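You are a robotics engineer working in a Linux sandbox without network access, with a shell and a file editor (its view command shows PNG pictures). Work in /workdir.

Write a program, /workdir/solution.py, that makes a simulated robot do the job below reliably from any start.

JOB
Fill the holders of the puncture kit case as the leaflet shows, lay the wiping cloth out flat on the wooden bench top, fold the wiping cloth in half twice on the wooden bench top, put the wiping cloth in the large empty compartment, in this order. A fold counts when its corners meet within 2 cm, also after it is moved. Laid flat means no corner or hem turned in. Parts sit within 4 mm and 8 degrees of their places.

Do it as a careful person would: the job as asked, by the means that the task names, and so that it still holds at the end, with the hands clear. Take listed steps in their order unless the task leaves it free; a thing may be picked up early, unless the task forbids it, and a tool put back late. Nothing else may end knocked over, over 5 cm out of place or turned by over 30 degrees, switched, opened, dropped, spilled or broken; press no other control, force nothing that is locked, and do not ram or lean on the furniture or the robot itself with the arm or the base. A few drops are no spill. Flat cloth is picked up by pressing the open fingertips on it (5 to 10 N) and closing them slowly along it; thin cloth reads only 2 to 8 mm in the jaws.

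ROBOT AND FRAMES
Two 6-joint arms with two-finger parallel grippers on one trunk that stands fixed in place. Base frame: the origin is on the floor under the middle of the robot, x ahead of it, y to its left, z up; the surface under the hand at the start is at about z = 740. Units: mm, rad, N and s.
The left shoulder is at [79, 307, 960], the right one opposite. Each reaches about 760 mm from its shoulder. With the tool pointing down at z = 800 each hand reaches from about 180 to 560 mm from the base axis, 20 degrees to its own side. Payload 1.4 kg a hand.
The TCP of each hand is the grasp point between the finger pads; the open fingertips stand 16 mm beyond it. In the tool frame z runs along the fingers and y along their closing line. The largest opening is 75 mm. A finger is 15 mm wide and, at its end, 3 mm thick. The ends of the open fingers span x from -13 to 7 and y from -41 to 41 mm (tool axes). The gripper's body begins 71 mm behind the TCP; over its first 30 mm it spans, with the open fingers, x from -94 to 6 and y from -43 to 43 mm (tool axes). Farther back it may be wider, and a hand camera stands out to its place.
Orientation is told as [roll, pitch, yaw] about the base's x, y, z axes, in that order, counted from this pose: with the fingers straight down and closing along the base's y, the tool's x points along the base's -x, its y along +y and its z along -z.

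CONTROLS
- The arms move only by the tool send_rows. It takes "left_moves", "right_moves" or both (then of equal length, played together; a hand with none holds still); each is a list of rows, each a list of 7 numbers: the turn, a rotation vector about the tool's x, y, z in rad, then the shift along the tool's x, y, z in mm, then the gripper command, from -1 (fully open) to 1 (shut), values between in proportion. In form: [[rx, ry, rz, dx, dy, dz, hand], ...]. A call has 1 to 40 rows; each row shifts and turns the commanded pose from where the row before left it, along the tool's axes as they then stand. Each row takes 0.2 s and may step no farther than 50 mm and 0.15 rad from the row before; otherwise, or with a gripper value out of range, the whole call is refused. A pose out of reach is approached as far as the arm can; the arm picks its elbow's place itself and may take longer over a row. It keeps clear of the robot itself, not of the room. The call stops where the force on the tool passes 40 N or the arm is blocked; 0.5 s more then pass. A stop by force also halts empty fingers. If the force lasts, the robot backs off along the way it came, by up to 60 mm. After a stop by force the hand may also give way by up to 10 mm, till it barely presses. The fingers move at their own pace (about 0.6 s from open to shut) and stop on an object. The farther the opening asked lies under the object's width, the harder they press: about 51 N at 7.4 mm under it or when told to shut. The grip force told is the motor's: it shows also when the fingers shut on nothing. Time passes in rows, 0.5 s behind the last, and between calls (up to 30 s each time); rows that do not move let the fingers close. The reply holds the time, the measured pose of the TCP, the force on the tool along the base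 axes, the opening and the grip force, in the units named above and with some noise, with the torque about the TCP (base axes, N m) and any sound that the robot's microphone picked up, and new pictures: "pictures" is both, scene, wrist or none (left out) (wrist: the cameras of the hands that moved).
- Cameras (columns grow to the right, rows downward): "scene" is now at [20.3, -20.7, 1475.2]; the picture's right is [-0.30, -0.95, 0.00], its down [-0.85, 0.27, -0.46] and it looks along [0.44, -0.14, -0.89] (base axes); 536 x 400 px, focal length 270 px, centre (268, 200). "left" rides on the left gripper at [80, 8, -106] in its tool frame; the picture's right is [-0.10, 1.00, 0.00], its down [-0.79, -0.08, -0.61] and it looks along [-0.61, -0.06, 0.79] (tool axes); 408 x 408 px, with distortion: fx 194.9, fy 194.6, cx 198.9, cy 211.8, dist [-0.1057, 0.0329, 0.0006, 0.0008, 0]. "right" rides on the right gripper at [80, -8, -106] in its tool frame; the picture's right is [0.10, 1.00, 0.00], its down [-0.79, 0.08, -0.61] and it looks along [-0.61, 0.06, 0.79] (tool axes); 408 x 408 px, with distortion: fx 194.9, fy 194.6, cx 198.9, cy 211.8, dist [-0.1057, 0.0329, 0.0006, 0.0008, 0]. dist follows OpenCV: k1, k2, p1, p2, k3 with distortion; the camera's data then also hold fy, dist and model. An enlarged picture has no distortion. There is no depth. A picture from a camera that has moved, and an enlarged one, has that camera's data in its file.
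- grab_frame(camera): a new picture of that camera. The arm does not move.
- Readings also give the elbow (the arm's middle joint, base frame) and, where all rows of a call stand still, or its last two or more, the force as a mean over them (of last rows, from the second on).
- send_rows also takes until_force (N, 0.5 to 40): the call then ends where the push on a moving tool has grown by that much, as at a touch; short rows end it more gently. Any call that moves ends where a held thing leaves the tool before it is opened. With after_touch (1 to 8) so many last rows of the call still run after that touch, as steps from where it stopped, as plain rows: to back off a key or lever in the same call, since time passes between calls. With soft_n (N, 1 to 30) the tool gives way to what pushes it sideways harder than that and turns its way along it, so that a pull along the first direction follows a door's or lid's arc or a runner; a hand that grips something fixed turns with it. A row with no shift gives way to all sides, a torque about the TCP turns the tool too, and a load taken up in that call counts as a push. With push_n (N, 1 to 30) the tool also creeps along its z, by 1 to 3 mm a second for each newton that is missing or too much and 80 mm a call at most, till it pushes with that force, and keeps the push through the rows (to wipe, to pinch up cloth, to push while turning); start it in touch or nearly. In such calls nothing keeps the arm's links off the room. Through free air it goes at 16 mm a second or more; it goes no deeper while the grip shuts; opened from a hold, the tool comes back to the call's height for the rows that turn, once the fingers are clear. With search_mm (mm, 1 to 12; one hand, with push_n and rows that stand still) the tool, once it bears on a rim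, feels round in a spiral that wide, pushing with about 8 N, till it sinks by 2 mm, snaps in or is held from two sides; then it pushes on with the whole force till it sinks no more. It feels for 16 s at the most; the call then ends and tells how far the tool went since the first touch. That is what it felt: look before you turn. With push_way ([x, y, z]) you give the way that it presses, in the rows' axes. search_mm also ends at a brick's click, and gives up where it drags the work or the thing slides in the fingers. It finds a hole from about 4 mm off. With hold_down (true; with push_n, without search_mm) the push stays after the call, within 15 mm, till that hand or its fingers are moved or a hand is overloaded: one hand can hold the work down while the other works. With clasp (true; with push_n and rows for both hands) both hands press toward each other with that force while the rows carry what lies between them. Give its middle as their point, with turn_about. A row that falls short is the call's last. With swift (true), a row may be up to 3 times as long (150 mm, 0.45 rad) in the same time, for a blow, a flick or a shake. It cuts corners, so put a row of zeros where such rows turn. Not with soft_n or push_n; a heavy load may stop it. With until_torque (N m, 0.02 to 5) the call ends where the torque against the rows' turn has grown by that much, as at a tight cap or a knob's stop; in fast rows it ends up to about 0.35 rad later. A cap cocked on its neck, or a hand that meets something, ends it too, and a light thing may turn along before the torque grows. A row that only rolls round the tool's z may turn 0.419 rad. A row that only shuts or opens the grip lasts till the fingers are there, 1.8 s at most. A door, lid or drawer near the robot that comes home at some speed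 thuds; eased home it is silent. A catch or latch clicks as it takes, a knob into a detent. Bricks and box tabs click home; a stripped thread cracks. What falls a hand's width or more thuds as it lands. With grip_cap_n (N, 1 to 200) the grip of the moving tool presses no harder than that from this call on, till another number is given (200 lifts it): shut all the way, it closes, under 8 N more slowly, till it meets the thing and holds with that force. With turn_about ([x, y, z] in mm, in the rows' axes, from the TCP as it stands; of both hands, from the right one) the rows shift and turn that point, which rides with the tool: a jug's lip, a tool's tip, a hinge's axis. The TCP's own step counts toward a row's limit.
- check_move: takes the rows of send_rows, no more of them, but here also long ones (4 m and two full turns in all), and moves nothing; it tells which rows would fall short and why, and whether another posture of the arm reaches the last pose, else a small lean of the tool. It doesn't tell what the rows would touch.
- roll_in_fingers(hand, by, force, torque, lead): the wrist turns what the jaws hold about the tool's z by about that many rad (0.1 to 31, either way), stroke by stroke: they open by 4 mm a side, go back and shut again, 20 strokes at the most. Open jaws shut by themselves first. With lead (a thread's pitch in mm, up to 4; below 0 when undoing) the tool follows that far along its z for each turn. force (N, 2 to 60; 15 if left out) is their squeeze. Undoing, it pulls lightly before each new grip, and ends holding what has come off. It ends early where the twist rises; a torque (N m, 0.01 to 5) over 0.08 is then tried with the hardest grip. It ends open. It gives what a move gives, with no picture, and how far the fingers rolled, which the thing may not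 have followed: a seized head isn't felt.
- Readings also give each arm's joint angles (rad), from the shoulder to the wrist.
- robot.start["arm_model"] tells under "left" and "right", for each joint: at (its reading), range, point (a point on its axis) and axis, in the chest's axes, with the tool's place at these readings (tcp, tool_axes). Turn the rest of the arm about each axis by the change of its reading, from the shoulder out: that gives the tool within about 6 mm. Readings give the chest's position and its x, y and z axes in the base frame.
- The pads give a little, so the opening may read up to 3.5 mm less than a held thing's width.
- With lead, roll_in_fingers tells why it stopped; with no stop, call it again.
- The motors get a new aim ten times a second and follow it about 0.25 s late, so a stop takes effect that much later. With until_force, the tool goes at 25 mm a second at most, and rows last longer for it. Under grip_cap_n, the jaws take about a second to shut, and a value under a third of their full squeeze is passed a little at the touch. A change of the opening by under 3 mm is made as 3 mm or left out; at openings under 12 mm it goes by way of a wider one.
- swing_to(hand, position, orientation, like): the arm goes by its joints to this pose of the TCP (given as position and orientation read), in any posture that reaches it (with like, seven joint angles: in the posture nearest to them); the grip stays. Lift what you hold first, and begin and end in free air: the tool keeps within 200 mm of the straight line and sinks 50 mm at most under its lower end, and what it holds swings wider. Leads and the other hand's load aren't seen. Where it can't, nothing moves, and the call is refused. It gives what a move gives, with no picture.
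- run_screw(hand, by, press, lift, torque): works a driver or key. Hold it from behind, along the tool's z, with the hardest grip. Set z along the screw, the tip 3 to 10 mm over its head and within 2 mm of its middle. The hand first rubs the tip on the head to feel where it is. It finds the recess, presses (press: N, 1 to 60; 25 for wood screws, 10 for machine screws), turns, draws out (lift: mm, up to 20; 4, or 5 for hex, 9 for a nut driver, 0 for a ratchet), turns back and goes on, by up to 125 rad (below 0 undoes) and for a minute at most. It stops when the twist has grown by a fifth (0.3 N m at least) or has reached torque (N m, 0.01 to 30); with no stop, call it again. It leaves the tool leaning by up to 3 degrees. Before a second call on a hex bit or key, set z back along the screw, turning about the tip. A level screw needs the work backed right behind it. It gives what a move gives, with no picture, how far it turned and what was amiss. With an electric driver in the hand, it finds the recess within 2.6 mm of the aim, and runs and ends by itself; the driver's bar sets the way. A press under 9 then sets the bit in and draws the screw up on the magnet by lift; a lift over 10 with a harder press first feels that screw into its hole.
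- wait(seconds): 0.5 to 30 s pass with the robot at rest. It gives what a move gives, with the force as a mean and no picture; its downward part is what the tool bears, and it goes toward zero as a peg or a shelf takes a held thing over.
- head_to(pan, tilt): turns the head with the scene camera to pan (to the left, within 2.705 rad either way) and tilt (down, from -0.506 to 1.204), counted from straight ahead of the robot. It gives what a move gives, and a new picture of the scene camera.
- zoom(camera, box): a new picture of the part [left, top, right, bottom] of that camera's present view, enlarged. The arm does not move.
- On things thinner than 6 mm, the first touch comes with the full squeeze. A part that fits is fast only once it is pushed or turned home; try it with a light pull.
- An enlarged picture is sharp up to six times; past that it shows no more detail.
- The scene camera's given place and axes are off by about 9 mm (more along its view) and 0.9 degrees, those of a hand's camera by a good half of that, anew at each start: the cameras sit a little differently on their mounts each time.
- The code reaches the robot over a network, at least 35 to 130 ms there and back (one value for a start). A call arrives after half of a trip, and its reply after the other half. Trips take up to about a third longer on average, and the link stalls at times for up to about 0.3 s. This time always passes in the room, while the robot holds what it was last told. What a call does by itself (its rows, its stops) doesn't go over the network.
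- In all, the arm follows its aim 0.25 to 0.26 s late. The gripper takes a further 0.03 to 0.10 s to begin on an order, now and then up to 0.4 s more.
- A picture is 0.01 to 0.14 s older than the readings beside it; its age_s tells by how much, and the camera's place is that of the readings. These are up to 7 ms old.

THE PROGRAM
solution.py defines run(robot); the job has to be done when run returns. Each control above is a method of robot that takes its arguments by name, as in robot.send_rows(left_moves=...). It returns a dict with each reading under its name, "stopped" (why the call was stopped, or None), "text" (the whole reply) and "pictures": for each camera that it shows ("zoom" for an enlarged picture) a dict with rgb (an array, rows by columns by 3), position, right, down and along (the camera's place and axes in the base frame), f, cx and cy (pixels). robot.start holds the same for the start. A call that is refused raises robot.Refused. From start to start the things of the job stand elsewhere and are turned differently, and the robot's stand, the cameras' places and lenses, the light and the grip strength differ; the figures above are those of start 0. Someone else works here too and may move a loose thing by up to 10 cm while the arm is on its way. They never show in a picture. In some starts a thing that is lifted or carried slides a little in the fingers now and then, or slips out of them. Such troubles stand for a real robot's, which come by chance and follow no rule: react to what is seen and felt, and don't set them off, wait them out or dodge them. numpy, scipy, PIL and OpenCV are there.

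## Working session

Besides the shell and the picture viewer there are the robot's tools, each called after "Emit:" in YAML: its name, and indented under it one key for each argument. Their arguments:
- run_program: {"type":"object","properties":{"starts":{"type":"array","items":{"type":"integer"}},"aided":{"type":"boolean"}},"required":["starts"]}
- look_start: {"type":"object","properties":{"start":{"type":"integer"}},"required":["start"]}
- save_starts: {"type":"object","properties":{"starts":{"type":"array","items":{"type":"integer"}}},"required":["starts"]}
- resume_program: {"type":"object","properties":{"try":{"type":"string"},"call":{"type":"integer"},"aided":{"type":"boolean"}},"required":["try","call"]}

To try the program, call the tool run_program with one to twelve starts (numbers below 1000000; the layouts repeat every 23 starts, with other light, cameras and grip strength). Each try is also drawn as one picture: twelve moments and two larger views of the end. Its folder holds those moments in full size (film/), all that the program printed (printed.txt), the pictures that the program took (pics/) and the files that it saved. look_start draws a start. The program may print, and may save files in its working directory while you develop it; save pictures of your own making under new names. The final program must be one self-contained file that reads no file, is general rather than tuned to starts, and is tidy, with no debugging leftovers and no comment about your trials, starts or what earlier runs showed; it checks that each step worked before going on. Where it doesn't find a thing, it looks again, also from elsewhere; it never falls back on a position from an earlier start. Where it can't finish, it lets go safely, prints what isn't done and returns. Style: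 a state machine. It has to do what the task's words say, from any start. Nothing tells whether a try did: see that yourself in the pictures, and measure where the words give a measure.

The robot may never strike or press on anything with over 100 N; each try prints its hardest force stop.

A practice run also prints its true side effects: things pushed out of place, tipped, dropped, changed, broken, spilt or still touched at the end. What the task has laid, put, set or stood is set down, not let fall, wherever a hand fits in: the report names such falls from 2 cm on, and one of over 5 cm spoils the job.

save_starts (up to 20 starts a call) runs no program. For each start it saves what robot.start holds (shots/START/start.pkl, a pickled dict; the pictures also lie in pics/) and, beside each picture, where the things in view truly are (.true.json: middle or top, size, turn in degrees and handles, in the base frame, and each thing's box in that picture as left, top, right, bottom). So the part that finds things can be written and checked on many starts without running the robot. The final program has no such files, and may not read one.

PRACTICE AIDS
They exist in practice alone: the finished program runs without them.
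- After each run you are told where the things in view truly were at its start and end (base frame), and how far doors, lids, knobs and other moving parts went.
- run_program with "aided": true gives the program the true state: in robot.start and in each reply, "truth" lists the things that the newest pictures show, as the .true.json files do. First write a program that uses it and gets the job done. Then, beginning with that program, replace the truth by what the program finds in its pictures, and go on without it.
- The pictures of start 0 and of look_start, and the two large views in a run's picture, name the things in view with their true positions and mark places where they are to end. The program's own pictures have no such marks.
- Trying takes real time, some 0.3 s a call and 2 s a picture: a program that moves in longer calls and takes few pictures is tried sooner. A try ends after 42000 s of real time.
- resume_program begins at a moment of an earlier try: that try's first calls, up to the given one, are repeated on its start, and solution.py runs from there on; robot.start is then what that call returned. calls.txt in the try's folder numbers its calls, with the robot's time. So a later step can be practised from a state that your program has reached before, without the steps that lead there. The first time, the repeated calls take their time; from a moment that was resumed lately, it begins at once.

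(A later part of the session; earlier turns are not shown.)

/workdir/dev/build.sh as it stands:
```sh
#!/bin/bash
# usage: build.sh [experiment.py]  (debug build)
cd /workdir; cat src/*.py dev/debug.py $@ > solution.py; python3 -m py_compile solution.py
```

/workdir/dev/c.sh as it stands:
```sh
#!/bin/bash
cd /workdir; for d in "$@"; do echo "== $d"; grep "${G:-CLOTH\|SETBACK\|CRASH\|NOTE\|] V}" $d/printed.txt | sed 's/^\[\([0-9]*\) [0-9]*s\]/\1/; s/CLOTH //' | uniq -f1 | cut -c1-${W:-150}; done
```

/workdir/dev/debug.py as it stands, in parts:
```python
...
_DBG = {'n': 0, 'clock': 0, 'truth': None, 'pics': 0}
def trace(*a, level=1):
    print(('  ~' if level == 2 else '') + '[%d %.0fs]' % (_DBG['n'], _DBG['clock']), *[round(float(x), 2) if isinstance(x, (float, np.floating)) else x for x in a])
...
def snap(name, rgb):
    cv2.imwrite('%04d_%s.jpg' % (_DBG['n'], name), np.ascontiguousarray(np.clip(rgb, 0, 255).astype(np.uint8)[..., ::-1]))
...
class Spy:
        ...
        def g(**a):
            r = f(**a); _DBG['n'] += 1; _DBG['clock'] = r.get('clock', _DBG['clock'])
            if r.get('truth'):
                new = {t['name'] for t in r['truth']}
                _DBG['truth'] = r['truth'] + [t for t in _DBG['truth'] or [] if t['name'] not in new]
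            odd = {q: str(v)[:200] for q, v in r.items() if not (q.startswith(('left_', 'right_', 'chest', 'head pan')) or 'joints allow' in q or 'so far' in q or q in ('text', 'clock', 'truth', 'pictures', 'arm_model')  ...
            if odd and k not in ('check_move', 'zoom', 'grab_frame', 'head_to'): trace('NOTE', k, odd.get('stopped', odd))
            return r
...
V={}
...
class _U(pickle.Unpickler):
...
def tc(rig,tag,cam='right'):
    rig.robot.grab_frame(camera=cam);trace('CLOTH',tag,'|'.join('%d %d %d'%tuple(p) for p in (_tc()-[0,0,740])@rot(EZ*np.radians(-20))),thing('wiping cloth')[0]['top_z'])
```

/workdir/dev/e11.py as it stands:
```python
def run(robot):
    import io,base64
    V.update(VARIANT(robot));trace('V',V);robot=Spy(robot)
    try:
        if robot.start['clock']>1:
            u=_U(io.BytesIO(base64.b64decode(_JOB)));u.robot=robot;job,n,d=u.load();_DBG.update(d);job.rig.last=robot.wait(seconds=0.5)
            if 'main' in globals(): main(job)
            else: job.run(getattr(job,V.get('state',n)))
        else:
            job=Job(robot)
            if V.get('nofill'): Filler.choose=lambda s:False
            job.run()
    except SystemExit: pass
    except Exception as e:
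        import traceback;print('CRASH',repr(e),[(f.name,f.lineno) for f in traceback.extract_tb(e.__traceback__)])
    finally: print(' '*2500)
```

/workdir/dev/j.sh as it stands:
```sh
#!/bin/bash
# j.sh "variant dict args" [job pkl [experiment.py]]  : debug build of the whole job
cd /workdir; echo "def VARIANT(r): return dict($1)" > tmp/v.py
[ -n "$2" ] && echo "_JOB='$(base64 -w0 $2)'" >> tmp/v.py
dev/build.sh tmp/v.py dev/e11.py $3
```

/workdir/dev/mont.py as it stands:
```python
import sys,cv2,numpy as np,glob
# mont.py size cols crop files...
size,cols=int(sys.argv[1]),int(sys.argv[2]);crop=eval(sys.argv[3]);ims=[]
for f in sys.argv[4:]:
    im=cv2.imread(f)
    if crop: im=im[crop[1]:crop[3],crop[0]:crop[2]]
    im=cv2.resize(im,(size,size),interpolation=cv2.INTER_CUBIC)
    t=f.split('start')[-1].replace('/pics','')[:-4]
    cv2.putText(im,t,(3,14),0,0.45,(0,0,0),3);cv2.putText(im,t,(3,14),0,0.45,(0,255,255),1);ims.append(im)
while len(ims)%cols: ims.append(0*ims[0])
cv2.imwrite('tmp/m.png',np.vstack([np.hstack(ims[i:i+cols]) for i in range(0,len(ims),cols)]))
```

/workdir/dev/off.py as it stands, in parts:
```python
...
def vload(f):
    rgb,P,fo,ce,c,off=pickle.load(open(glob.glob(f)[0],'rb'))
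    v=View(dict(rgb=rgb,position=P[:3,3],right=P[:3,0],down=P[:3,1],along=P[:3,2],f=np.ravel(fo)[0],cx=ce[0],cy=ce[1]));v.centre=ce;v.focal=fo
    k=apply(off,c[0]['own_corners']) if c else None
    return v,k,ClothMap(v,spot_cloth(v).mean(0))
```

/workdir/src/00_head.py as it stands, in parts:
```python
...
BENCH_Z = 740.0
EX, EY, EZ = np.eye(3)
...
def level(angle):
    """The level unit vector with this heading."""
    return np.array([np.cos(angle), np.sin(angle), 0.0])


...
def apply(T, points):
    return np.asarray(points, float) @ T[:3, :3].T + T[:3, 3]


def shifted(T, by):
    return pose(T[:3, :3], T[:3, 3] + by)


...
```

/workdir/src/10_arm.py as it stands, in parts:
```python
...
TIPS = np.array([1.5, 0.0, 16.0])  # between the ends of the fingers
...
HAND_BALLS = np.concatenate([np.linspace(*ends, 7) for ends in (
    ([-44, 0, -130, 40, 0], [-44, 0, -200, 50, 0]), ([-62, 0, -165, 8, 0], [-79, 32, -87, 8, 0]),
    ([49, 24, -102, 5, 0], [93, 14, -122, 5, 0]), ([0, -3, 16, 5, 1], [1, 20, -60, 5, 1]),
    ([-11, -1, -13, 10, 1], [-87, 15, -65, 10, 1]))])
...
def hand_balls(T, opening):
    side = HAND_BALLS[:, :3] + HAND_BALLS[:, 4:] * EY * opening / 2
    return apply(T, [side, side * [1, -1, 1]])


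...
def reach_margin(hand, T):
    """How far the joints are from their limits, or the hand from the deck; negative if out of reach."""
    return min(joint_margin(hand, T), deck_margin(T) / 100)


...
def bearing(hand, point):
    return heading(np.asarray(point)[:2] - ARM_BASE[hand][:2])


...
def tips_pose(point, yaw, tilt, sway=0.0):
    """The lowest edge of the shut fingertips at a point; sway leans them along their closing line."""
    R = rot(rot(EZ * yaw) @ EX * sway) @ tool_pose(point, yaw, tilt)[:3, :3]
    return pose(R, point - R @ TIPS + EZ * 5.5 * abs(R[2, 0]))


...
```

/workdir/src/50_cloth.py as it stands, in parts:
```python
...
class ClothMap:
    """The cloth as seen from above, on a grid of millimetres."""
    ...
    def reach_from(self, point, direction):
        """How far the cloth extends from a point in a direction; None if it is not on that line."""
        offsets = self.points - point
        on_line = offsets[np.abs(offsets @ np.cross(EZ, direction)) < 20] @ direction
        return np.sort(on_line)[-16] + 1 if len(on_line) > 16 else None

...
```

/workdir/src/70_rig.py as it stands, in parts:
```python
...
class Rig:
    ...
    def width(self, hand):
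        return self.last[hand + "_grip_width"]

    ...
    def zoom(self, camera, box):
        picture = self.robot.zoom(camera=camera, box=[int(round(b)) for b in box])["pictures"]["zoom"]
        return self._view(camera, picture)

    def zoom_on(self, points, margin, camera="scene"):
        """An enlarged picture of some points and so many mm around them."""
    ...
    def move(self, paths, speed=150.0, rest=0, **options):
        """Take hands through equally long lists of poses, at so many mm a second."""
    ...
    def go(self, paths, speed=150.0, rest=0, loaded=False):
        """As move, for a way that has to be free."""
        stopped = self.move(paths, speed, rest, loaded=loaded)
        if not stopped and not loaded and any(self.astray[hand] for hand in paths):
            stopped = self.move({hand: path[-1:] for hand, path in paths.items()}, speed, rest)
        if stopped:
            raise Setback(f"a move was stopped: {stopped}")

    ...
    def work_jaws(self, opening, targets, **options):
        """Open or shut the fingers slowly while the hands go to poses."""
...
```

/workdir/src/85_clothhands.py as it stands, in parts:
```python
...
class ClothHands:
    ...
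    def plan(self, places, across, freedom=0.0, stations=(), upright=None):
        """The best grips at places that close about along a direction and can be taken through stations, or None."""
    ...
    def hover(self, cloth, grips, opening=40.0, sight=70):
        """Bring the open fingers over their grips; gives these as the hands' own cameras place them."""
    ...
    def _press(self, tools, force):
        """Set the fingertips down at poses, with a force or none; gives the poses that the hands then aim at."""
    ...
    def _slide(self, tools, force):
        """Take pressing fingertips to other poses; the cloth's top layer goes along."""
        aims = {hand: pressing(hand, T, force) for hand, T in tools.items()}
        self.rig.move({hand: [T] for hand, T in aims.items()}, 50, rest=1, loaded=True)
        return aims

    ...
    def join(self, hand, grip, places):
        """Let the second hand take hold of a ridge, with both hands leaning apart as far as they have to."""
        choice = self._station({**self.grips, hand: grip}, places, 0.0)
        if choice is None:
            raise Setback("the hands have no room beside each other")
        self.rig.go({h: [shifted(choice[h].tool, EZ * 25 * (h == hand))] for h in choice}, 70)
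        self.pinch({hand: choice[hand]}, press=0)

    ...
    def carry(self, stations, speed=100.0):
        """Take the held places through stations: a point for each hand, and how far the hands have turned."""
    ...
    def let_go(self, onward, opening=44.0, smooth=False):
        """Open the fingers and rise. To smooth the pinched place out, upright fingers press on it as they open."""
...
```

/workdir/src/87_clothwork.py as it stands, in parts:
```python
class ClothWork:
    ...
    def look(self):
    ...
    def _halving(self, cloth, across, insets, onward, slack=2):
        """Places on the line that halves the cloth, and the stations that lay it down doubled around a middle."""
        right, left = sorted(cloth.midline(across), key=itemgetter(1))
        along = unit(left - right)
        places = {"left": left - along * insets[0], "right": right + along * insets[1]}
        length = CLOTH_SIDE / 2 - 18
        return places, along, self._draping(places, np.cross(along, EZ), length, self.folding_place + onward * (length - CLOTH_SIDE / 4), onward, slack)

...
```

View /workdir/tmp/m.png

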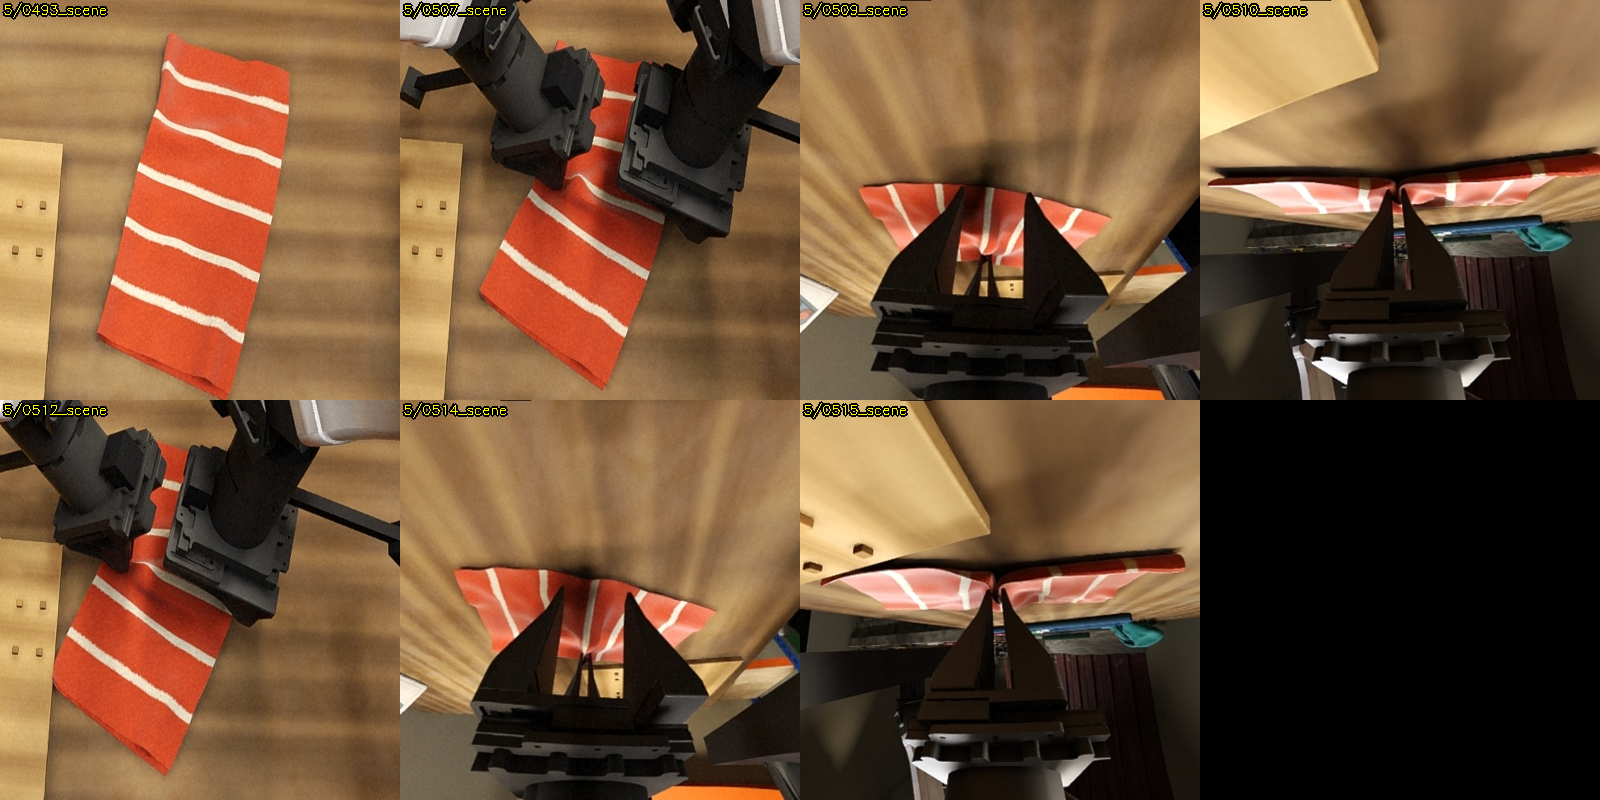

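```bash
cd /workdir && grep -n "def tips_pose" -A12 src/*.py | cut -d- -f3- ; grep -n "def pressing" -A16 src/*.py | cut -d- -f3-; grep -n "def finger_solids" -B12 -A14 src/*.py | cut -d- -f3-; grep -n "def arms_gap" -A22 src/*.py | cut -d- -f3-; grep -n "^TIPS\|^CAMERA\|^PARKED\|^JOINT\|^LIMITS\|RANGE" src/*.py
```

```text
src/10_arm.py:113:def tips_pose(point, yaw, tilt, sway=0.0):
    """The lowest edge of the shut fingertips at a point; sway leans them along their closing line."""
    R = rot(rot(EZ * yaw) @ EX * sway) @ tool_pose(point, yaw, tilt)[:3, :3]
    return pose(R, point - R @ TIPS + EZ * 5.5 * abs(R[2, 0]))


def finger_solids(opening):
    return [(solid + EY * opening / 2) * [1, side, 1] for solid in FINGER for side in (-1, 1)]


def hand_clearance(T, opening, points):
    """About how far some points stay from a gripper and its camera, up to 30 mm."""
    local = apply(inverse(T), points)
src/10_arm.py:94:def pressing(hand, T, force, aside=0.0):
    """The pose to aim at so that the soft arm, held up at T, presses down with that force, and aside with another."""
    q = joints(hand, T)
    frames = link_frames(hand, q)
    torques = [f[:3, :3] @ axis @ np.cross(apply(T, TIPS) - f[:3, 3], aside - EZ * force)
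               for f, axis in zip(frames, JOINT_AXES)]
    return link_frames(hand, q + torques / JOINT_STIFFNESS)[-1] @ inverse(frames[-1]) @ T


def bearing(hand, point):
    return heading(np.asarray(point)[:2] - ARM_BASE[hand][:2])


def tool_pose(point, yaw, tilt=0.0, toward=None):
    """Fingers down and turned by yaw, then tilted so that they point toward a heading."""
    lean = rot(rot(EZ * (yaw if toward is None else toward)) @ EY * -tilt)
    return pose(lean @ rot(EZ * yaw) @ DOWN, point)
def tool_pose(point, yaw, tilt=0.0, toward=None):
    """Fingers down and turned by yaw, then tilted so that they point toward a heading."""
    lean = rot(rot(EZ * (yaw if toward is None else toward)) @ EY * -tilt)
    return pose(lean @ rot(EZ * yaw) @ DOWN, point)


def tips_pose(point, yaw, tilt, sway=0.0):
    """The lowest edge of the shut fingertips at a point; sway leans them along their closing line."""
    R = rot(rot(EZ * yaw) @ EX * sway) @ tool_pose(point, yaw, tilt)[:3, :3]
    return pose(R, point - R @ TIPS + EZ * 5.5 * abs(R[2, 0]))


src/10_arm.py:119:def finger_solids(opening):
    return [(solid + EY * opening / 2) * [1, side, 1] for solid in FINGER for side in (-1, 1)]


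def hand_clearance(T, opening, points):
    """About how far some points stay from a gripper and its camera, up to 30 mm."""
    local = apply(inverse(T), points)
    x, y, z = local.T
    half = np.maximum(opening / 2 + np.interp(z, (-68, -17, 16), (32, 10.5, 3.2)), 50 * (z < -62))
    back = np.interp(z, (-66, -60, -17, 16), (-94, -74, -38, -4))
    body = np.max([np.abs(y) - half, x - 7, 0.7 * (back - x), z - 16], 0)
    return np.minimum(body, np.linalg.norm(local - CAMERA + EZ * 12, axis=1) - 28).min(initial=30)


PARKED = {hand: tool_pose([270, 320 * side, 1130], 0.1 * side, 0.6) for hand, side in SIDE.items()}
src/10_arm.py:75:def arms_gap(left, right, opening=45.0):
    """About how far the two arms stay apart with their tools at these poses."""
    toward = heading(left[:3, 3] - right[:3, 3])
    turn, rise = np.mgrid[-1.2:1.3:0.2, -0.9:1:0.15].reshape(2, -1)
    normals = np.array([np.cos(toward + turn) * np.cos(rise), np.sin(toward + turn) * np.cos(rise), np.sin(rise)])
    gaps, spines = 0, []
    for hand, T in zip(HANDS, (left, right)):
        gaps = gaps + (SIDE[hand] * hand_balls(T, opening) @ normals - HAND_BALLS[:, 3:4]).min((0, 1))
        knots = [f[:3, 3] for f in link_frames(hand, joints(hand, T))[2:5]]
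        spines.append(np.r_[np.linspace(knots[:-1], knots[1:], 6).reshape(-1, 3), [apply(T, CAMERA)]])
    radii = np.r_[np.full(12, 77), 40]
    return min(gaps.max(), (np.linalg.norm(spines[0][:, None] - spines[1], axis=-1) - radii - radii[:, None]).min())


def reach_margin(hand, T):
    """How far the joints are from their limits, or the hand from the deck; negative if out of reach."""
    return min(joint_margin(hand, T), deck_margin(T) / 100)


def pressing(hand, T, force, aside=0.0):
    """The pose to aim at so that the soft arm, held up at T, presses down with that force, and aside with another."""
    q = joints(hand, T)
    frames = link_frames(hand, q)
src/10_arm.py:8:JOINT_AXES = (EZ, EY, EY, EY, EZ, EX)
src/10_arm.py:11:JOINT_RANGE = np.array([[-2.5, 2.5], [-1.53, 2.05], [-1.12, 1.48],
src/10_arm.py:13:JOINT_STIFFNESS = np.array([80, 80, 80, 12, 10, 10]) * 1000.0
src/10_arm.py:15:CAMERA = np.array([80.0, 0.0, -106.0])
src/10_arm.py:17:TIPS = np.array([1.5, 0.0, 16.0])  # between the ends of the fingers
src/10_arm.py:59:    return min((q - JOINT_RANGE[:, 0]).min(), (JOINT_RANGE[:, 1] - q).min())
src/10_arm.py:133:PARKED = {hand: tool_pose([270, 320 * side, 1130], 0.1 * side, 0.6) for hand, side in SIDE.items()}
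```

```bash
cd /workdir && cat > tmp/x2.py <<'EOF'
def sn(rig,tag,p):
    snap('scene',rig.zoom_on(p,150).rgb);tc(rig,tag,'scene');snap('scene',rig.zoom('right',[110,110,290,290]).rgb)
def main(job):
    self=job.cloth;V['fold']=True;H=self.hands
    rig, cloth, onward, draw = self.rig, self.look(), self.SECOND_WAY, V.get("draw", 25)
    c=cloth.points.mean(0)
    tc(rig,'start','scene')
    places, along, stations = self._halving(cloth, onward, (10, 12), onward, V.get("slack", 6))
    grips = H.hover(cloth, H.plan(places, np.cross(EZ, along), 0.0, stations[2::5], "right"), V.get("open2", 44), 180)
    left, right = grips["left"].tool, grips["right"].tool
    rig.go({"right": [shifted(right, EZ * 30 - along * 25)]})
    H._press({"left": shifted(left,-along*draw)},5)
    H._slide({"left": left},5)
    aims=H._slide({"left": left},8.5)
    rig.go({"right": [shifted(right, EZ * 15)]}, 50, rest=1)
    sn(rig,'drawn',c)
    tips = apply(right, TIPS)
    hem = ClothMap(rig.look("right"), tips, 70).reach_from(tips, -along)
    right=shifted(right,along*(V.get('inset',3)-hem))
    trace("CLOTH hem apart",hem, np.linalg.norm(apply(left,TIPS)-apply(right,TIPS)),[g.tilt for g in grips.values()])
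    aims.update(H._press({"right": right},8.5))
    sn(rig,'pressed',c)
    rig.work_jaws(0.0, aims, grip_cap_n=200)
    rig.move({'left':[shifted(left,EZ*8)],'right':[shifted(right,EZ*8)]},70)
    H.grips.update(grips);trace('CLOTH widths',rig.width('left'),rig.width('right'))
    sn(rig,'pinched',c)
    H.carry(stations[:3]);rig.robot.wait(seconds=1.0)
    sn(rig,'hang',c)
    H.carry(stations[3:])
    sn(rig,'laid',c)
    H.let_go(onward)
    self.look();snap('scene',rig.zoom_on(c,110).rgb);tc(rig,'end','scene')
EOF
dev/j.sh "tries=8" runs/067_start5/0486_jfold_twice.pkl tmp/x2.py
```

```text
(no output)
```

Emit:
resume_program:
  try: "067_start5"
  call: 486
  aided: true

```text
start 5: the program ran to its end; ended at 749 s after 7 calls; force stops 0; side effects: none; picture: runs/069_start5/film.png
truly, at the start (base frame, mm): puncture kit case middle [438.0, -147.0, 751.0], turned -87.0 degrees; tyre lever middle [327.0, 201.0, 755.0], turned -78.0 degrees; tyre lever middle [369.0, 103.0, 755.0], turned -94.0 degrees; gas cartridge middle [371.0, 147.0, 760.0], turned -94.0 degrees; gas cartridge middle [366.0, 57.0, 760.0], turned -94.0 degrees; patch tin middle [254.0, 51.0, 760.0], turned -81.0 degrees; spoke key middle [264.0, 117.0, 757.0], turned 52.0 degrees; glue bottle middle [227.0, 219.0, 775.0], turned 13.0 degrees; wiping cloth middle [609.0, 244.0, 756.0], its own corners [[634.0, 284.0, 741.0], [673.0, 223.0, 741.0], [537.0, 170.0, 741.0], [514.0, 338.0, 734.0]], 28% lying open; wooden bench top top [590.0, -300.0, 740.0], turned -90.0 degrees; large empty compartment top [533.0, -142.0, 744.0], turned -87.0 degrees; puncture parts board middle [310.0, 129.0, 746.0], turned -94.0 degrees
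truly, at the end (base frame, mm): puncture kit case middle [410.0, -524.0, 751.0], turned -88.0 degrees; tyre lever middle [344.0, -504.0, 750.0], turned -88.0 degrees; tyre lever middle [342.0, -458.0, 750.0], turned -88.0 degrees; gas cartridge middle [343.0, -551.0, 755.0], turned -89.0 degrees; gas cartridge middle [345.0, -596.0, 755.0], turned -88.0 degrees; patch tin middle [250.0, -468.0, 755.0], turned -101.0 degrees; spoke key middle [253.0, -538.0, 752.0], turned 18.0 degrees; glue bottle middle [254.0, -597.0, 770.0], turned -19.0 degrees; wiping cloth middle [384.0, -113.0, 743.0], its own corners [[231.0, -130.0, 741.0], [497.0, -201.0, 746.0], [496.0, -215.0, 745.0], [235.0, -133.0, 743.0]], 50% lying open; wooden bench top top [590.0, -300.0, 740.0], turned -90.0 degrees; large empty compartment top [506.0, -521.0, 744.0], turned -88.0 degrees; puncture parts board middle [310.0, 129.0, 746.0], turned -94.0 degrees
```

```bash
cd /workdir && W=200 G='CLOTH\|SETBACK\|CRASH\|NOTE\|pinch' dev/c.sh runs/069*; python3 dev/mont.py 360 4 None runs/069_start5/*scene.jpg
```

```text
== runs/069_start5
492 37 u 11.3 0.50 top 20 228 -126 1|494 -198 6|492 -212 5|232 -129 3
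493 start 257 -40 1|532 -17 6|535 -30 5|262 -42 3 760.0
CRASH Setback('the cloth is out of reach') [('run', 2667), ('main', 2685), ('hover', 2142)][ WARN:0@0.013] global loadsave.cpp:275 findDecoder imread_('runs/069_start5/*scene.jpg'): can't open/read file: check file path/integrity
Traceback (most recent call last):
  File "/workdir/dev/mont.py", line 7, in <module>
    im=cv2.resize(im,(size,size),interpolation=cv2.INTER_CUBIC)
cv2.error: OpenCV(4.12.0) /io/opencv/modules/imgproc/src/resize.cpp:4208: error: (-215:Assertion failed) !ssize.empty() in function 'resize'
```

View /workdir/tmp/m.png

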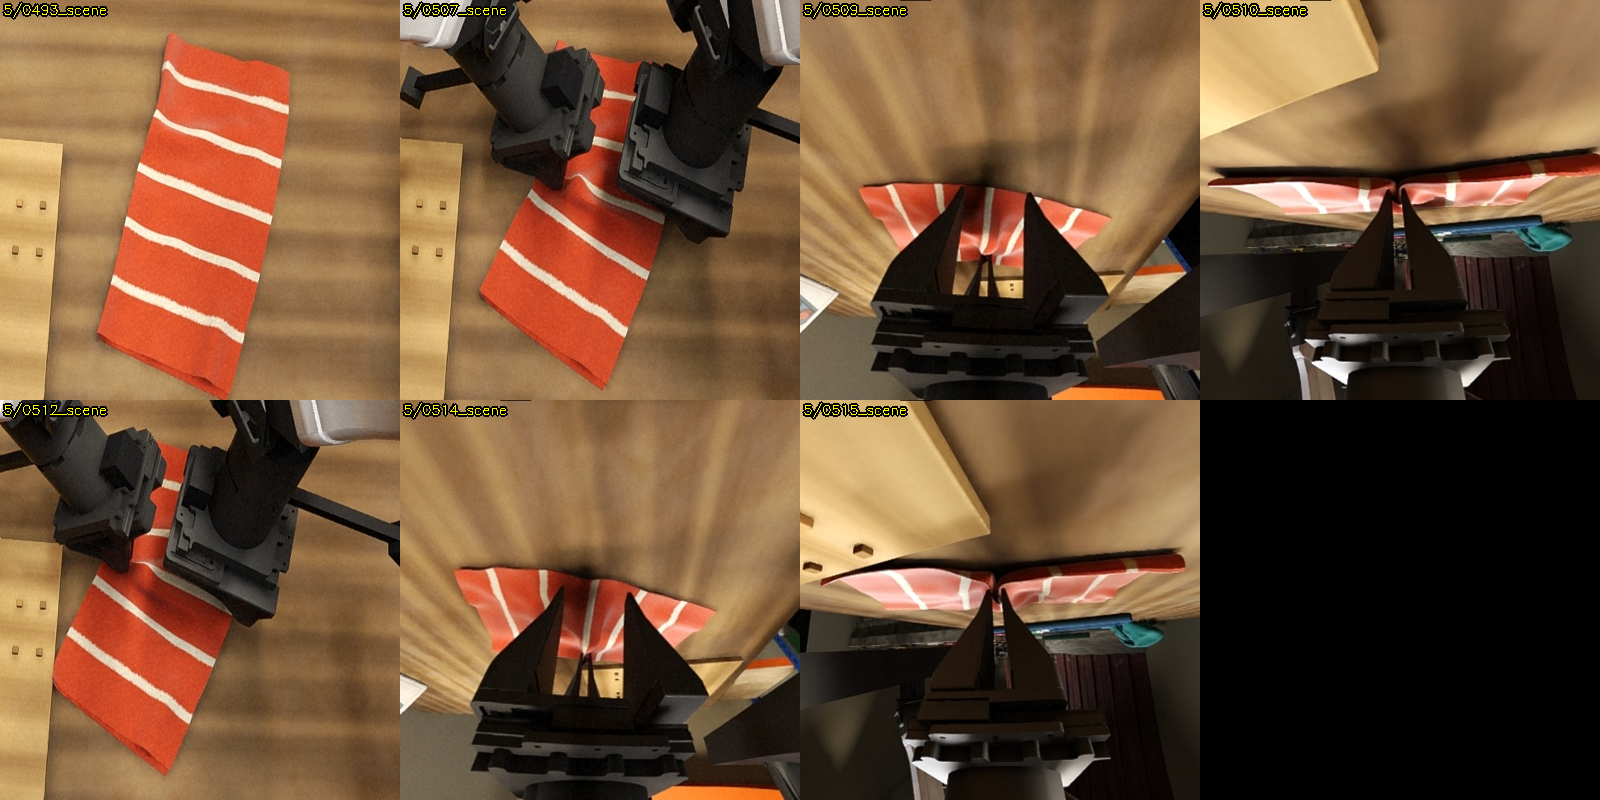

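```bash
cd /workdir && cat dev/off.py && cat > dev/jo.py <<'EOF'
exec(open('dev/off.py').read())
def jload(f):
    u=_U(open(f,'rb'));u.robot=None;job,n,d=u.load();_DBG.update(d);return job
EOF
cat > tmp/t.py <<'EOF'
exec(open('dev/jo.py').read())
job=jload('runs/067_start5/0486_jfold_twice.pkl');self=job.cloth;H=self.hands
cloth=vload('runs/067_start5/0491_v.pkl')
print(type(cloth))
cloth=cloth[0] if isinstance(cloth,tuple) else cloth
onward=self.SECOND_WAY
for ins in [(10,12),(10,22),(20,22),(30,22)]:
    places, along, stations = self._halving(cloth, onward, ins, onward, 6)
    g=H.plan(places, np.cross(EZ, along), 0.0, stations[2::5]);print(ins,np.linalg.norm(places['left']-places['right']),g and [x.tilt for x in g.values()],H.room)
EOF
python3 tmp/t.py
```

```text
exec(open('/workdir/dev/lib.py').read())
class R(Rig):
    def __init__(s,st):
        s.calibration=Calibration.__new__(Calibration);s.calibration.__dict__.update(st['cal']);s.jaws=dict(st['jaws'])
def work(f):
    st=pickle.load(open(glob.glob(f)[0],'rb'));w=ClothWork.__new__(ClothWork);w.rig=R(st);w.hands=ClothHands(w.rig);w.y=st['yc'];w.folding_place=np.array([375,min(w.y+43,-40),740.]);return w
def vload(f):
    rgb,P,fo,ce,c,off=pickle.load(open(glob.glob(f)[0],'rb'))
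    v=View(dict(rgb=rgb,position=P[:3,3],right=P[:3,0],down=P[:3,1],along=P[:3,2],f=np.ravel(fo)[0],cx=ce[0],cy=ce[1]));v.centre=ce;v.focal=fo
    k=apply(off,c[0]['own_corners']) if c else None
    return v,k,ClothMap(v,spot_cloth(v).mean(0))
<class 'tuple'>Traceback (most recent call last):
  File "/workdir/tmp/t.py", line 8, in <module>
    places, along, stations = self._halving(cloth, onward, ins, onward, 6)
                              ~~~~~~~~~~~~~^^^^^^^^^^^^^^^^^^^^^^^^^^^^^^^
  File "/workdir/src/87_clothwork.py", line 138, in _halving
    right, left = sorted(cloth.midline(across), key=itemgetter(1))
                         ^^^^^^^^^^^^^
AttributeError: 'View' object has no attribute 'midline'
```

```bash
cd /workdir && sed -i 's/cloth\[0\]/cloth[2]/' tmp/t.py && python3 tmp/t.py
```

```text
<class 'tuple'>
(10, 12) 113.8002077702858 [-0.31999999999999995, 0.7200000000000002] 40
(10, 22) 103.80020777028585 [-0.48, 0.6400000000000001] 40
(20, 22) 93.80020777028591 [-0.48, 0.7200000000000002] 40
(30, 22) 83.800207770286 [0.8000000000000003, 0.8000000000000003] 40
```

```bash
cd /workdir && sed -i 's/(10, 12), onward/(10, 22), onward/; s/stations\[2::5\], "right")/stations[2::5], "none")/; s/V.get(.inset.,3)/V.get("inset",10)/' tmp/x2.py && dev/j.sh "tries=8" runs/067_start5/0486_jfold_twice.pkl tmp/x2.py; rm tmp/m.png
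```

```text
(no output)
```

Emit:
resume_program:
  try: "067_start5"
  call: 486
  aided: true

```text
start 5: the program ran to its end; ended at 773 s after 30 calls; force stops 0; side effects: wiping cloth is still touched; picture: runs/070_start5/film.png
truly, at the start (base frame, mm): puncture kit case middle [438.0, -147.0, 751.0], turned -87.0 degrees; tyre lever middle [327.0, 201.0, 755.0], turned -78.0 degrees; tyre lever middle [369.0, 103.0, 755.0], turned -94.0 degrees; gas cartridge middle [371.0, 147.0, 760.0], turned -94.0 degrees; gas cartridge middle [366.0, 57.0, 760.0], turned -94.0 degrees; patch tin middle [254.0, 51.0, 760.0], turned -81.0 degrees; spoke key middle [264.0, 117.0, 757.0], turned 52.0 degrees; glue bottle middle [227.0, 219.0, 775.0], turned 13.0 degrees; wiping cloth middle [609.0, 244.0, 756.0], its own corners [[634.0, 284.0, 741.0], [673.0, 223.0, 741.0], [537.0, 170.0, 741.0], [514.0, 338.0, 734.0]], 28% lying open; wooden bench top top [590.0, -300.0, 740.0], turned -90.0 degrees; large empty compartment top [533.0, -142.0, 744.0], turned -87.0 degrees; puncture parts board middle [310.0, 129.0, 746.0], turned -94.0 degrees
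truly, at the end (base frame, mm): puncture kit case middle [410.0, -524.0, 751.0], turned -88.0 degrees; tyre lever middle [342.0, -458.0, 750.0], turned -88.0 degrees; glue bottle middle [254.0, -597.0, 770.0], turned -19.0 degrees; wiping cloth middle [388.0, -101.0, 744.0], its own corners [[249.0, -128.0, 741.0], [489.0, -188.0, 745.0], [488.0, -196.0, 746.0], [257.0, -138.0, 743.0]], 46% lying open; wooden bench top top [590.0, -300.0, 740.0], turned -90.0 degrees; puncture parts board middle [310.0, 129.0, 746.0], turned -94.0 degrees
```

```bash
cd /workdir && W=200 G='CLOTH\|SETBACK\|CRASH\|NOTE\|pinch' dev/c.sh runs/070*; python3 dev/mont.py 360 4 None runs/070_start5/*scene.jpg
```

```text
== runs/070_start5
492 37 u 11.3 0.50 top 20 228 -126 1|494 -198 6|492 -212 5|232 -129 3
493 start 257 -40 1|532 -17 6|535 -30 5|262 -42 3 760.0
507 drawn 256 -28 1|529 -8 7|532 -17 7|261 -30 3 755.0
509 hem apart 5.32 98.15 [-0.48, 0.4800000000000002]
513 pressed 256 -28 1|529 -8 7|531 -17 7|261 -30 3 755.0
515 NOTE send_rows stopped in row 7 (left hand): the held thing left the tool; the commanded pose is now the measured one
CRASH Refused('row 1 steps farther than a row can; nothing moved') [('run', 2667), ('main', 2699), ('work_jaws', 1431), ('send', 1347), ('g', 2589), ('call', 68), ('_answer', 54)]
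```

View /workdir/tmp/m.png

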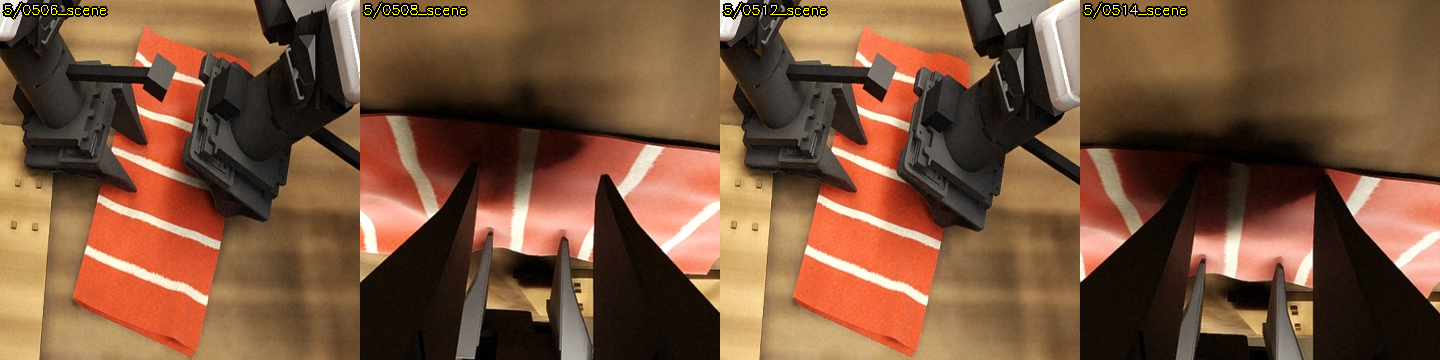

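```bash
cd /workdir && sed -n 1,74p src/10_arm.py
```

```text
# ----------------------------------------------------------------------------- the arms

DOWN = np.diag([-1.0, 1.0, -1.0])
SIDE = {"left": 1, "right": -1}
ARM_BASE = {hand: np.array([60.0, 300.0 * side, 960.0]) for hand, side in SIDE.items()}
LINKS = np.array([[0, 0, 0], [20, 0, 0], [0, 0, 264], [245, 0, 60], [74, 0, 0], [0, 0, 0]], float)
JOINT_AXES = (EZ, EY, EY, EY, EZ, EX)
FLANGE = pose(rot(EY * np.pi / 2), [166.3, 0, -44])
WRIST = inverse(FLANGE)[:3, 3]
JOINT_RANGE = np.array([[-2.5, 2.5], [-1.53, 2.05], [-1.12, 1.48],
                        [-1.53, 1.53], [-1.53, 1.53], [-2.05, 2.05]])
JOINT_STIFFNESS = np.array([80, 80, 80, 12, 10, 10]) * 1000.0
DECK = np.array([[x, y, 890.0] for x in (-70, 158) for y in (-415, 415)])  # carries the arms
CAMERA = np.array([80.0, 0.0, -106.0])
FINGERTIP = np.array([7.0, 1.7, 15.5])  # in the tool frame, y counted from the pad
TIPS = np.array([1.5, 0.0, 16.0])  # between the ends of the fingers
FINGER = [np.array([[7, 0, 16], [7, 3.2, 16], [-4, 0, 16], [-4, 3.2, 16],
                    [6, 0, -17], [6, 10.5, -17], [-38, 0, -17], [-38, 10.5, -17]], float),
          np.array([[6, 0, -17], [6, 10.5, -17], [-38, 0, -17], [-38, 10.5, -17],
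                    [6, 0, -68], [6, 32, -68], [-80, 0, -68], [-80, 32, -68]], float)]
PALM = np.array([[x, y, z] for x in (-94, 6) for y in (-50, 50) for z in (-62, -125)], float)
# One side of the wrist, the camera and a finger: middle, radius, whether it moves with the finger
HAND_BALLS = np.concatenate([np.linspace(*ends, 7) for ends in (
    ([-44, 0, -130, 40, 0], [-44, 0, -200, 50, 0]), ([-62, 0, -165, 8, 0], [-79, 32, -87, 8, 0]),
    ([49, 24, -102, 5, 0], [93, 14, -122, 5, 0]), ([0, -3, 16, 5, 1], [1, 20, -60, 5, 1]),
    ([-11, -1, -13, 10, 1], [-87, 15, -65, 10, 1]))])


def link_frames(hand, q, links=LINKS):
    """The frames of an arm's six links and of its tool."""
    frames = [pose(np.eye(3), ARM_BASE[hand])]
    for axis, angle, link in zip(JOINT_AXES, q, links):
        frames.append(frames[-1] @ pose(rot(axis * angle), link))
    return frames[1:] + [frames[-1] @ FLANGE]


def joints(hand, T):
    """Joint angles for a tool pose; beyond reach, those of the stretched arm."""
    wrist = apply(T, WRIST) - ARM_BASE[hand]
    swing = heading(wrist)
    axes = rot(-EZ * swing) @ T[:3, :3]
    yaw, pitch = np.arcsin(np.clip(axes[1, 2], -1, 1)), np.arctan2(-axes[2, 2], axes[0, 2])
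    if pitch < -np.pi / 2:
        pitch += 2 * np.pi
    out = np.hypot(wrist[0], wrist[1]) - 74 * np.cos(pitch) - 20
    up = wrist[2] + 74 * np.sin(pitch)
    upper, fore = 264.0, np.hypot(245, 60)
    bend = np.arccos(np.clip((out ** 2 + up ** 2 - upper ** 2 - fore ** 2) / (2 * upper * fore), -1, 1))
    shoulder = np.arctan2(out, up) - np.arctan2(fore * np.sin(bend), upper + fore * np.cos(bend))
    elbow = bend + np.arctan2(60, 245) - np.pi / 2
    rest = (rot(EY * pitch) @ rot(EZ * yaw)).T @ axes
    return np.array([swing, shoulder, elbow, pitch - shoulder - elbow, yaw,
                     np.arctan2(rest[2, 1], rest[1, 1])])


def joint_margin(hand, T):
    q = joints(hand, T)
    return min((q - JOINT_RANGE[:, 0]).min(), (JOINT_RANGE[:, 1] - q).min())


def hand_balls(T, opening):
    side = HAND_BALLS[:, :3] + HAND_BALLS[:, 4:] * EY * opening / 2
    return apply(T, [side, side * [1, -1, 1]])


def deck_margin(T, opening=75.0):
    """About how many mm a hand may come nearer to the deck and the arms' bases on it."""
    x, _, z = hand_balls(T, opening).T
    beyond = np.array([x - 162, np.abs(z - 825.5) - 33.5])
    gaps = np.hypot(*np.maximum(beyond, 0)) + np.minimum(beyond.max(0), 0) - HAND_BALLS[:, 3:4]
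    return min(gaps.min(), np.linalg.norm((np.abs(apply(T, WRIST)) - ARM_BASE["left"])[:2]) - 115)
```

```bash
cd /workdir && cat > tmp/t.py <<'EOF'
exec(open('dev/jo.py').read())
for y in (-40,-150,-300):
  for x in (300,330,360,390,420):
    c=np.array([x,y,BENCH_Z]);b=bearing('right',c);out=[]
    for d in (-0.3,-0.15,0,0.15):
        u=level(b+d);a=np.cross(EZ,u)
        m=[reach_margin('right',tips_pose(c+a*s*125+u*t+EZ*h,b+d,0,sw)) for s,t,h,sw in ((-1,-60,5,1.0),(-1,35,5,1.0),(0,35,120,0),(1,35,15,-0.85))]
        out.append(' '.join('%5.2f'%v for v in m))
    print(y,x,int(np.linalg.norm(c[:2]-[60,-300])),int(np.degrees(b)),' | '.join(out))
print(tips_pose(np.zeros(3),0,0,1.0))
EOF
python3 tmp/t.py
```

```text
-40 300 353 47  0.43  0.19  0.40 -0.40 |  0.20 -0.19  0.39 -0.38 | -0.03 -0.39  0.39 -0.38 | -0.35 -0.45  0.39 -0.48
-40 330 374 43  0.41  0.14  0.34 -0.39 |  0.16 -0.30  0.33 -0.34 | -0.11 -0.38  0.33 -0.32 | -0.49 -0.44  0.33 -0.38
-40 360 396 40  0.40  0.05  0.25 -0.39 |  0.12 -0.28  0.24 -0.33 | -0.22 -0.37  0.24 -0.27 | -0.48 -0.44  0.24 -0.25
-40 390 420 38  0.37 -0.21  0.12 -0.38 |  0.05 -0.26  0.10 -0.32 | -0.41 -0.35  0.10 -0.25 | -0.48 -0.43  0.10 -0.21
-40 420 444 35  0.34 -0.21 -0.21 -0.37 | -0.04 -0.24 -0.21 -0.31 | -0.39 -0.34 -0.21 -0.24 | -0.47 -0.42 -0.21 -0.21
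-150 300 283 32  0.45  0.29  0.55 -0.42 |  0.29  0.09  0.55 -0.13 |  0.13 -0.12  0.54 -0.32 | -0.04 -0.48  0.55 -0.38
-150 330 308 29  0.44  0.26  0.50 -0.41 |  0.26  0.03  0.50 -0.37 |  0.08 -0.29  0.50 -0.02 | -0.11 -0.47  0.50 -0.27
-150 360 335 26  0.43  0.22  0.45 -0.41 |  0.23 -0.07  0.44 -0.36 |  0.02 -0.40  0.44 -0.15 | -0.22 -0.46  0.44  0.10
-150 390 362 24  0.42  0.17  0.38 -0.40 |  0.19 -0.31  0.37 -0.35 | -0.06 -0.38  0.37 -0.29 | -0.50 -0.45  0.37  0.05
-150 420 390 22  0.40  0.08  0.28 -0.39 |  0.13 -0.29  0.27 -0.33 | -0.18 -0.37  0.27 -0.27 | -0.49 -0.44  0.27 -0.21
-300 300 240 0 -0.35  0.06  0.60 -0.07 | -0.33  0.17  0.60  0.07 | -0.18  0.02  0.60  0.20 |  0.07 -0.14  0.60  0.34
-300 330 270 0 -0.33  0.30  0.57 -0.25 | -0.22  0.12  0.57 -0.03 |  0.12 -0.07  0.56  0.14 | -0.00 -0.32  0.57  0.30
-300 360 300 0 -0.21  0.27  0.52 -0.42 |  0.06  0.05  0.52 -0.22 |  0.10 -0.21  0.52  0.04 | -0.08 -0.47  0.52  0.24
-300 390 330 0  0.05  0.23  0.46 -0.41 |  0.23 -0.04  0.46 -0.36 |  0.03 -0.40  0.45 -0.10 | -0.20 -0.46  0.46  0.17
-300 420 360 0  0.35  0.18  0.38 -0.40 |  0.19 -0.31  0.38 -0.35 | -0.05 -0.39  0.37 -0.29 | -0.43 -0.45  0.38  0.06
[[ -1.     0.     0.     1.5 ]
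 [  0.     0.54   0.84 -13.46]
 [  0.     0.84  -0.54   8.64]
 [  0.     0.     0.     1.  ]]
```

```bash
cd /workdir && cat > tmp/t.py <<'EOF'
exec(open('dev/jo.py').read())
for y in (-40,-150,-300):
  for x in (300,330,360,390,420):
    c=np.array([x,y,BENCH_Z]);b=bearing('right',c);out=[]
    for d,tau in ((-0.1,0.4),(0,0.4),(-0.1,0.55),(0,0.55)):
        u=level(b+d);a=np.cross(EZ,u)
        m=[reach_margin('right',tips_pose(c+a*s*125+u*t+EZ*h,b+d,tau,sw)) for s,t,h,sw in ((-1,-60,5,1.0),(-1,35,5,1.0),(0,35,120,0),(1,35,15,-0.85))]
        out.append(' '.join('%5.2f'%v for v in m))
    print(y,x,int(np.linalg.norm(c[:2]-[60,-300])),int(np.degrees(b)),' | '.join(out))
for tau in (0.4,0.55):
  for op in (0,12,30):
    T=tips_pose(np.zeros(3),0,tau,1.0);B=hand_balls(T,op);low=apply(T,[[7,s*(op/2+3.2),16] for s in(-1,1)])[:,2].min()
    print(tau,op,low,((B[...,2]-HAND_BALLS[:,3]).min(0).reshape(5,7).min(1)-low))
EOF
python3 tmp/t.py
```

```text
-40 300 353 47  0.55  0.50  0.99 -0.42 |  0.46  0.43  0.99 -0.42 |  0.46  0.44  0.80 -0.44 |  0.49  0.44  0.84 -0.44
-40 330 374 43  0.53  0.49  0.96 -0.32 |  0.47  0.41  0.96 -0.37 |  0.45  0.44  0.96 -0.34 |  0.47  0.44  1.00 -0.39
-40 360 396 40  0.51  0.49  0.93 -0.08 |  0.46  0.36  0.93 -0.18 |  0.44  0.44  1.15 -0.17 |  0.46  0.44  1.15 -0.25
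-40 390 420 38  0.50  0.48  0.88 -0.02 |  0.46  0.17  0.88  0.10 |  0.44  0.45  1.14  0.06 |  0.45  0.44  1.14 -0.08
-40 420 444 35  0.49  0.42  0.83 -0.21 |  0.44 -0.21  0.83  0.23 |  0.44  0.45  1.10  0.40 |  0.44  0.44  1.10  0.21
-150 300 283 32  0.42  0.53  0.84 -0.37 |  0.44  0.47  0.84 -0.37 |  0.23  0.45  0.68 -0.30 |  0.48  0.47  0.68 -0.39
-150 330 308 29  0.58  0.52  0.95 -0.12 |  0.45  0.46  0.95 -0.19 |  0.40  0.44  0.77 -0.09 |  0.53  0.46  0.77 -0.20
-150 360 335 26  0.57  0.50  1.01  0.25 |  0.46  0.45  1.01  0.10 |  0.48  0.44  0.88  0.19 |  0.50  0.45  0.88  0.01
-150 390 362 24  0.54  0.49  0.98  0.43 |  0.46  0.42  0.98  0.45 |  0.46  0.44  0.99  0.54 |  0.48  0.44  0.99  0.34
-150 420 390 22  0.52  0.49  0.94  0.35 |  0.47  0.38  0.94  0.58 |  0.45  0.44  1.12  0.56 |  0.46  0.44  1.12  0.56
-300 300 240 0 -0.43  0.11  0.69  0.49 | -0.26  0.30  0.69  0.30 | -0.58  0.01  0.53  0.35 | -0.46  0.18  0.53  0.18
-300 330 270 0 -0.24  0.40  0.79  0.54 | -0.22  0.47  0.79  0.60 | -0.45  0.31  0.63  0.58 | -0.16  0.48  0.63  0.48
-300 360 300 0 -0.20  0.52  0.91  0.52 | -0.05  0.46  0.91  0.64 | -0.15  0.45  0.74  0.57 | -0.09  0.46  0.74  0.56
-300 390 330 0  0.07  0.51  1.01  0.49 |  0.25  0.45  1.02  0.63 | -0.04  0.44  0.86  0.56 |  0.13  0.45  0.86  0.56
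-300 420 360 0  0.36  0.49  0.98  0.44 |  0.46  0.43  0.98  0.62 |  0.26  0.44  0.98  0.56 |  0.43  0.44  0.98  0.56
0.4 0 -2.692707151385269 [46.08 37.12 27.38 -3.36 10.07]
0.4 12 -7.741533060232646 [51.13 42.17 32.43  1.69 11.75]
0.4 30 -15.314771923503715 [58.7  49.74 40.01  1.69 11.75]
0.55 0 -2.692707151385269 [44.35 39.5  19.99 -2.85 10.29]
0.55 12 -7.741533060232648 [49.4  44.55 25.04  2.19 11.98]
0.55 30 -15.314771923503717 [56.97 52.12 32.61  2.19 11.98]
```

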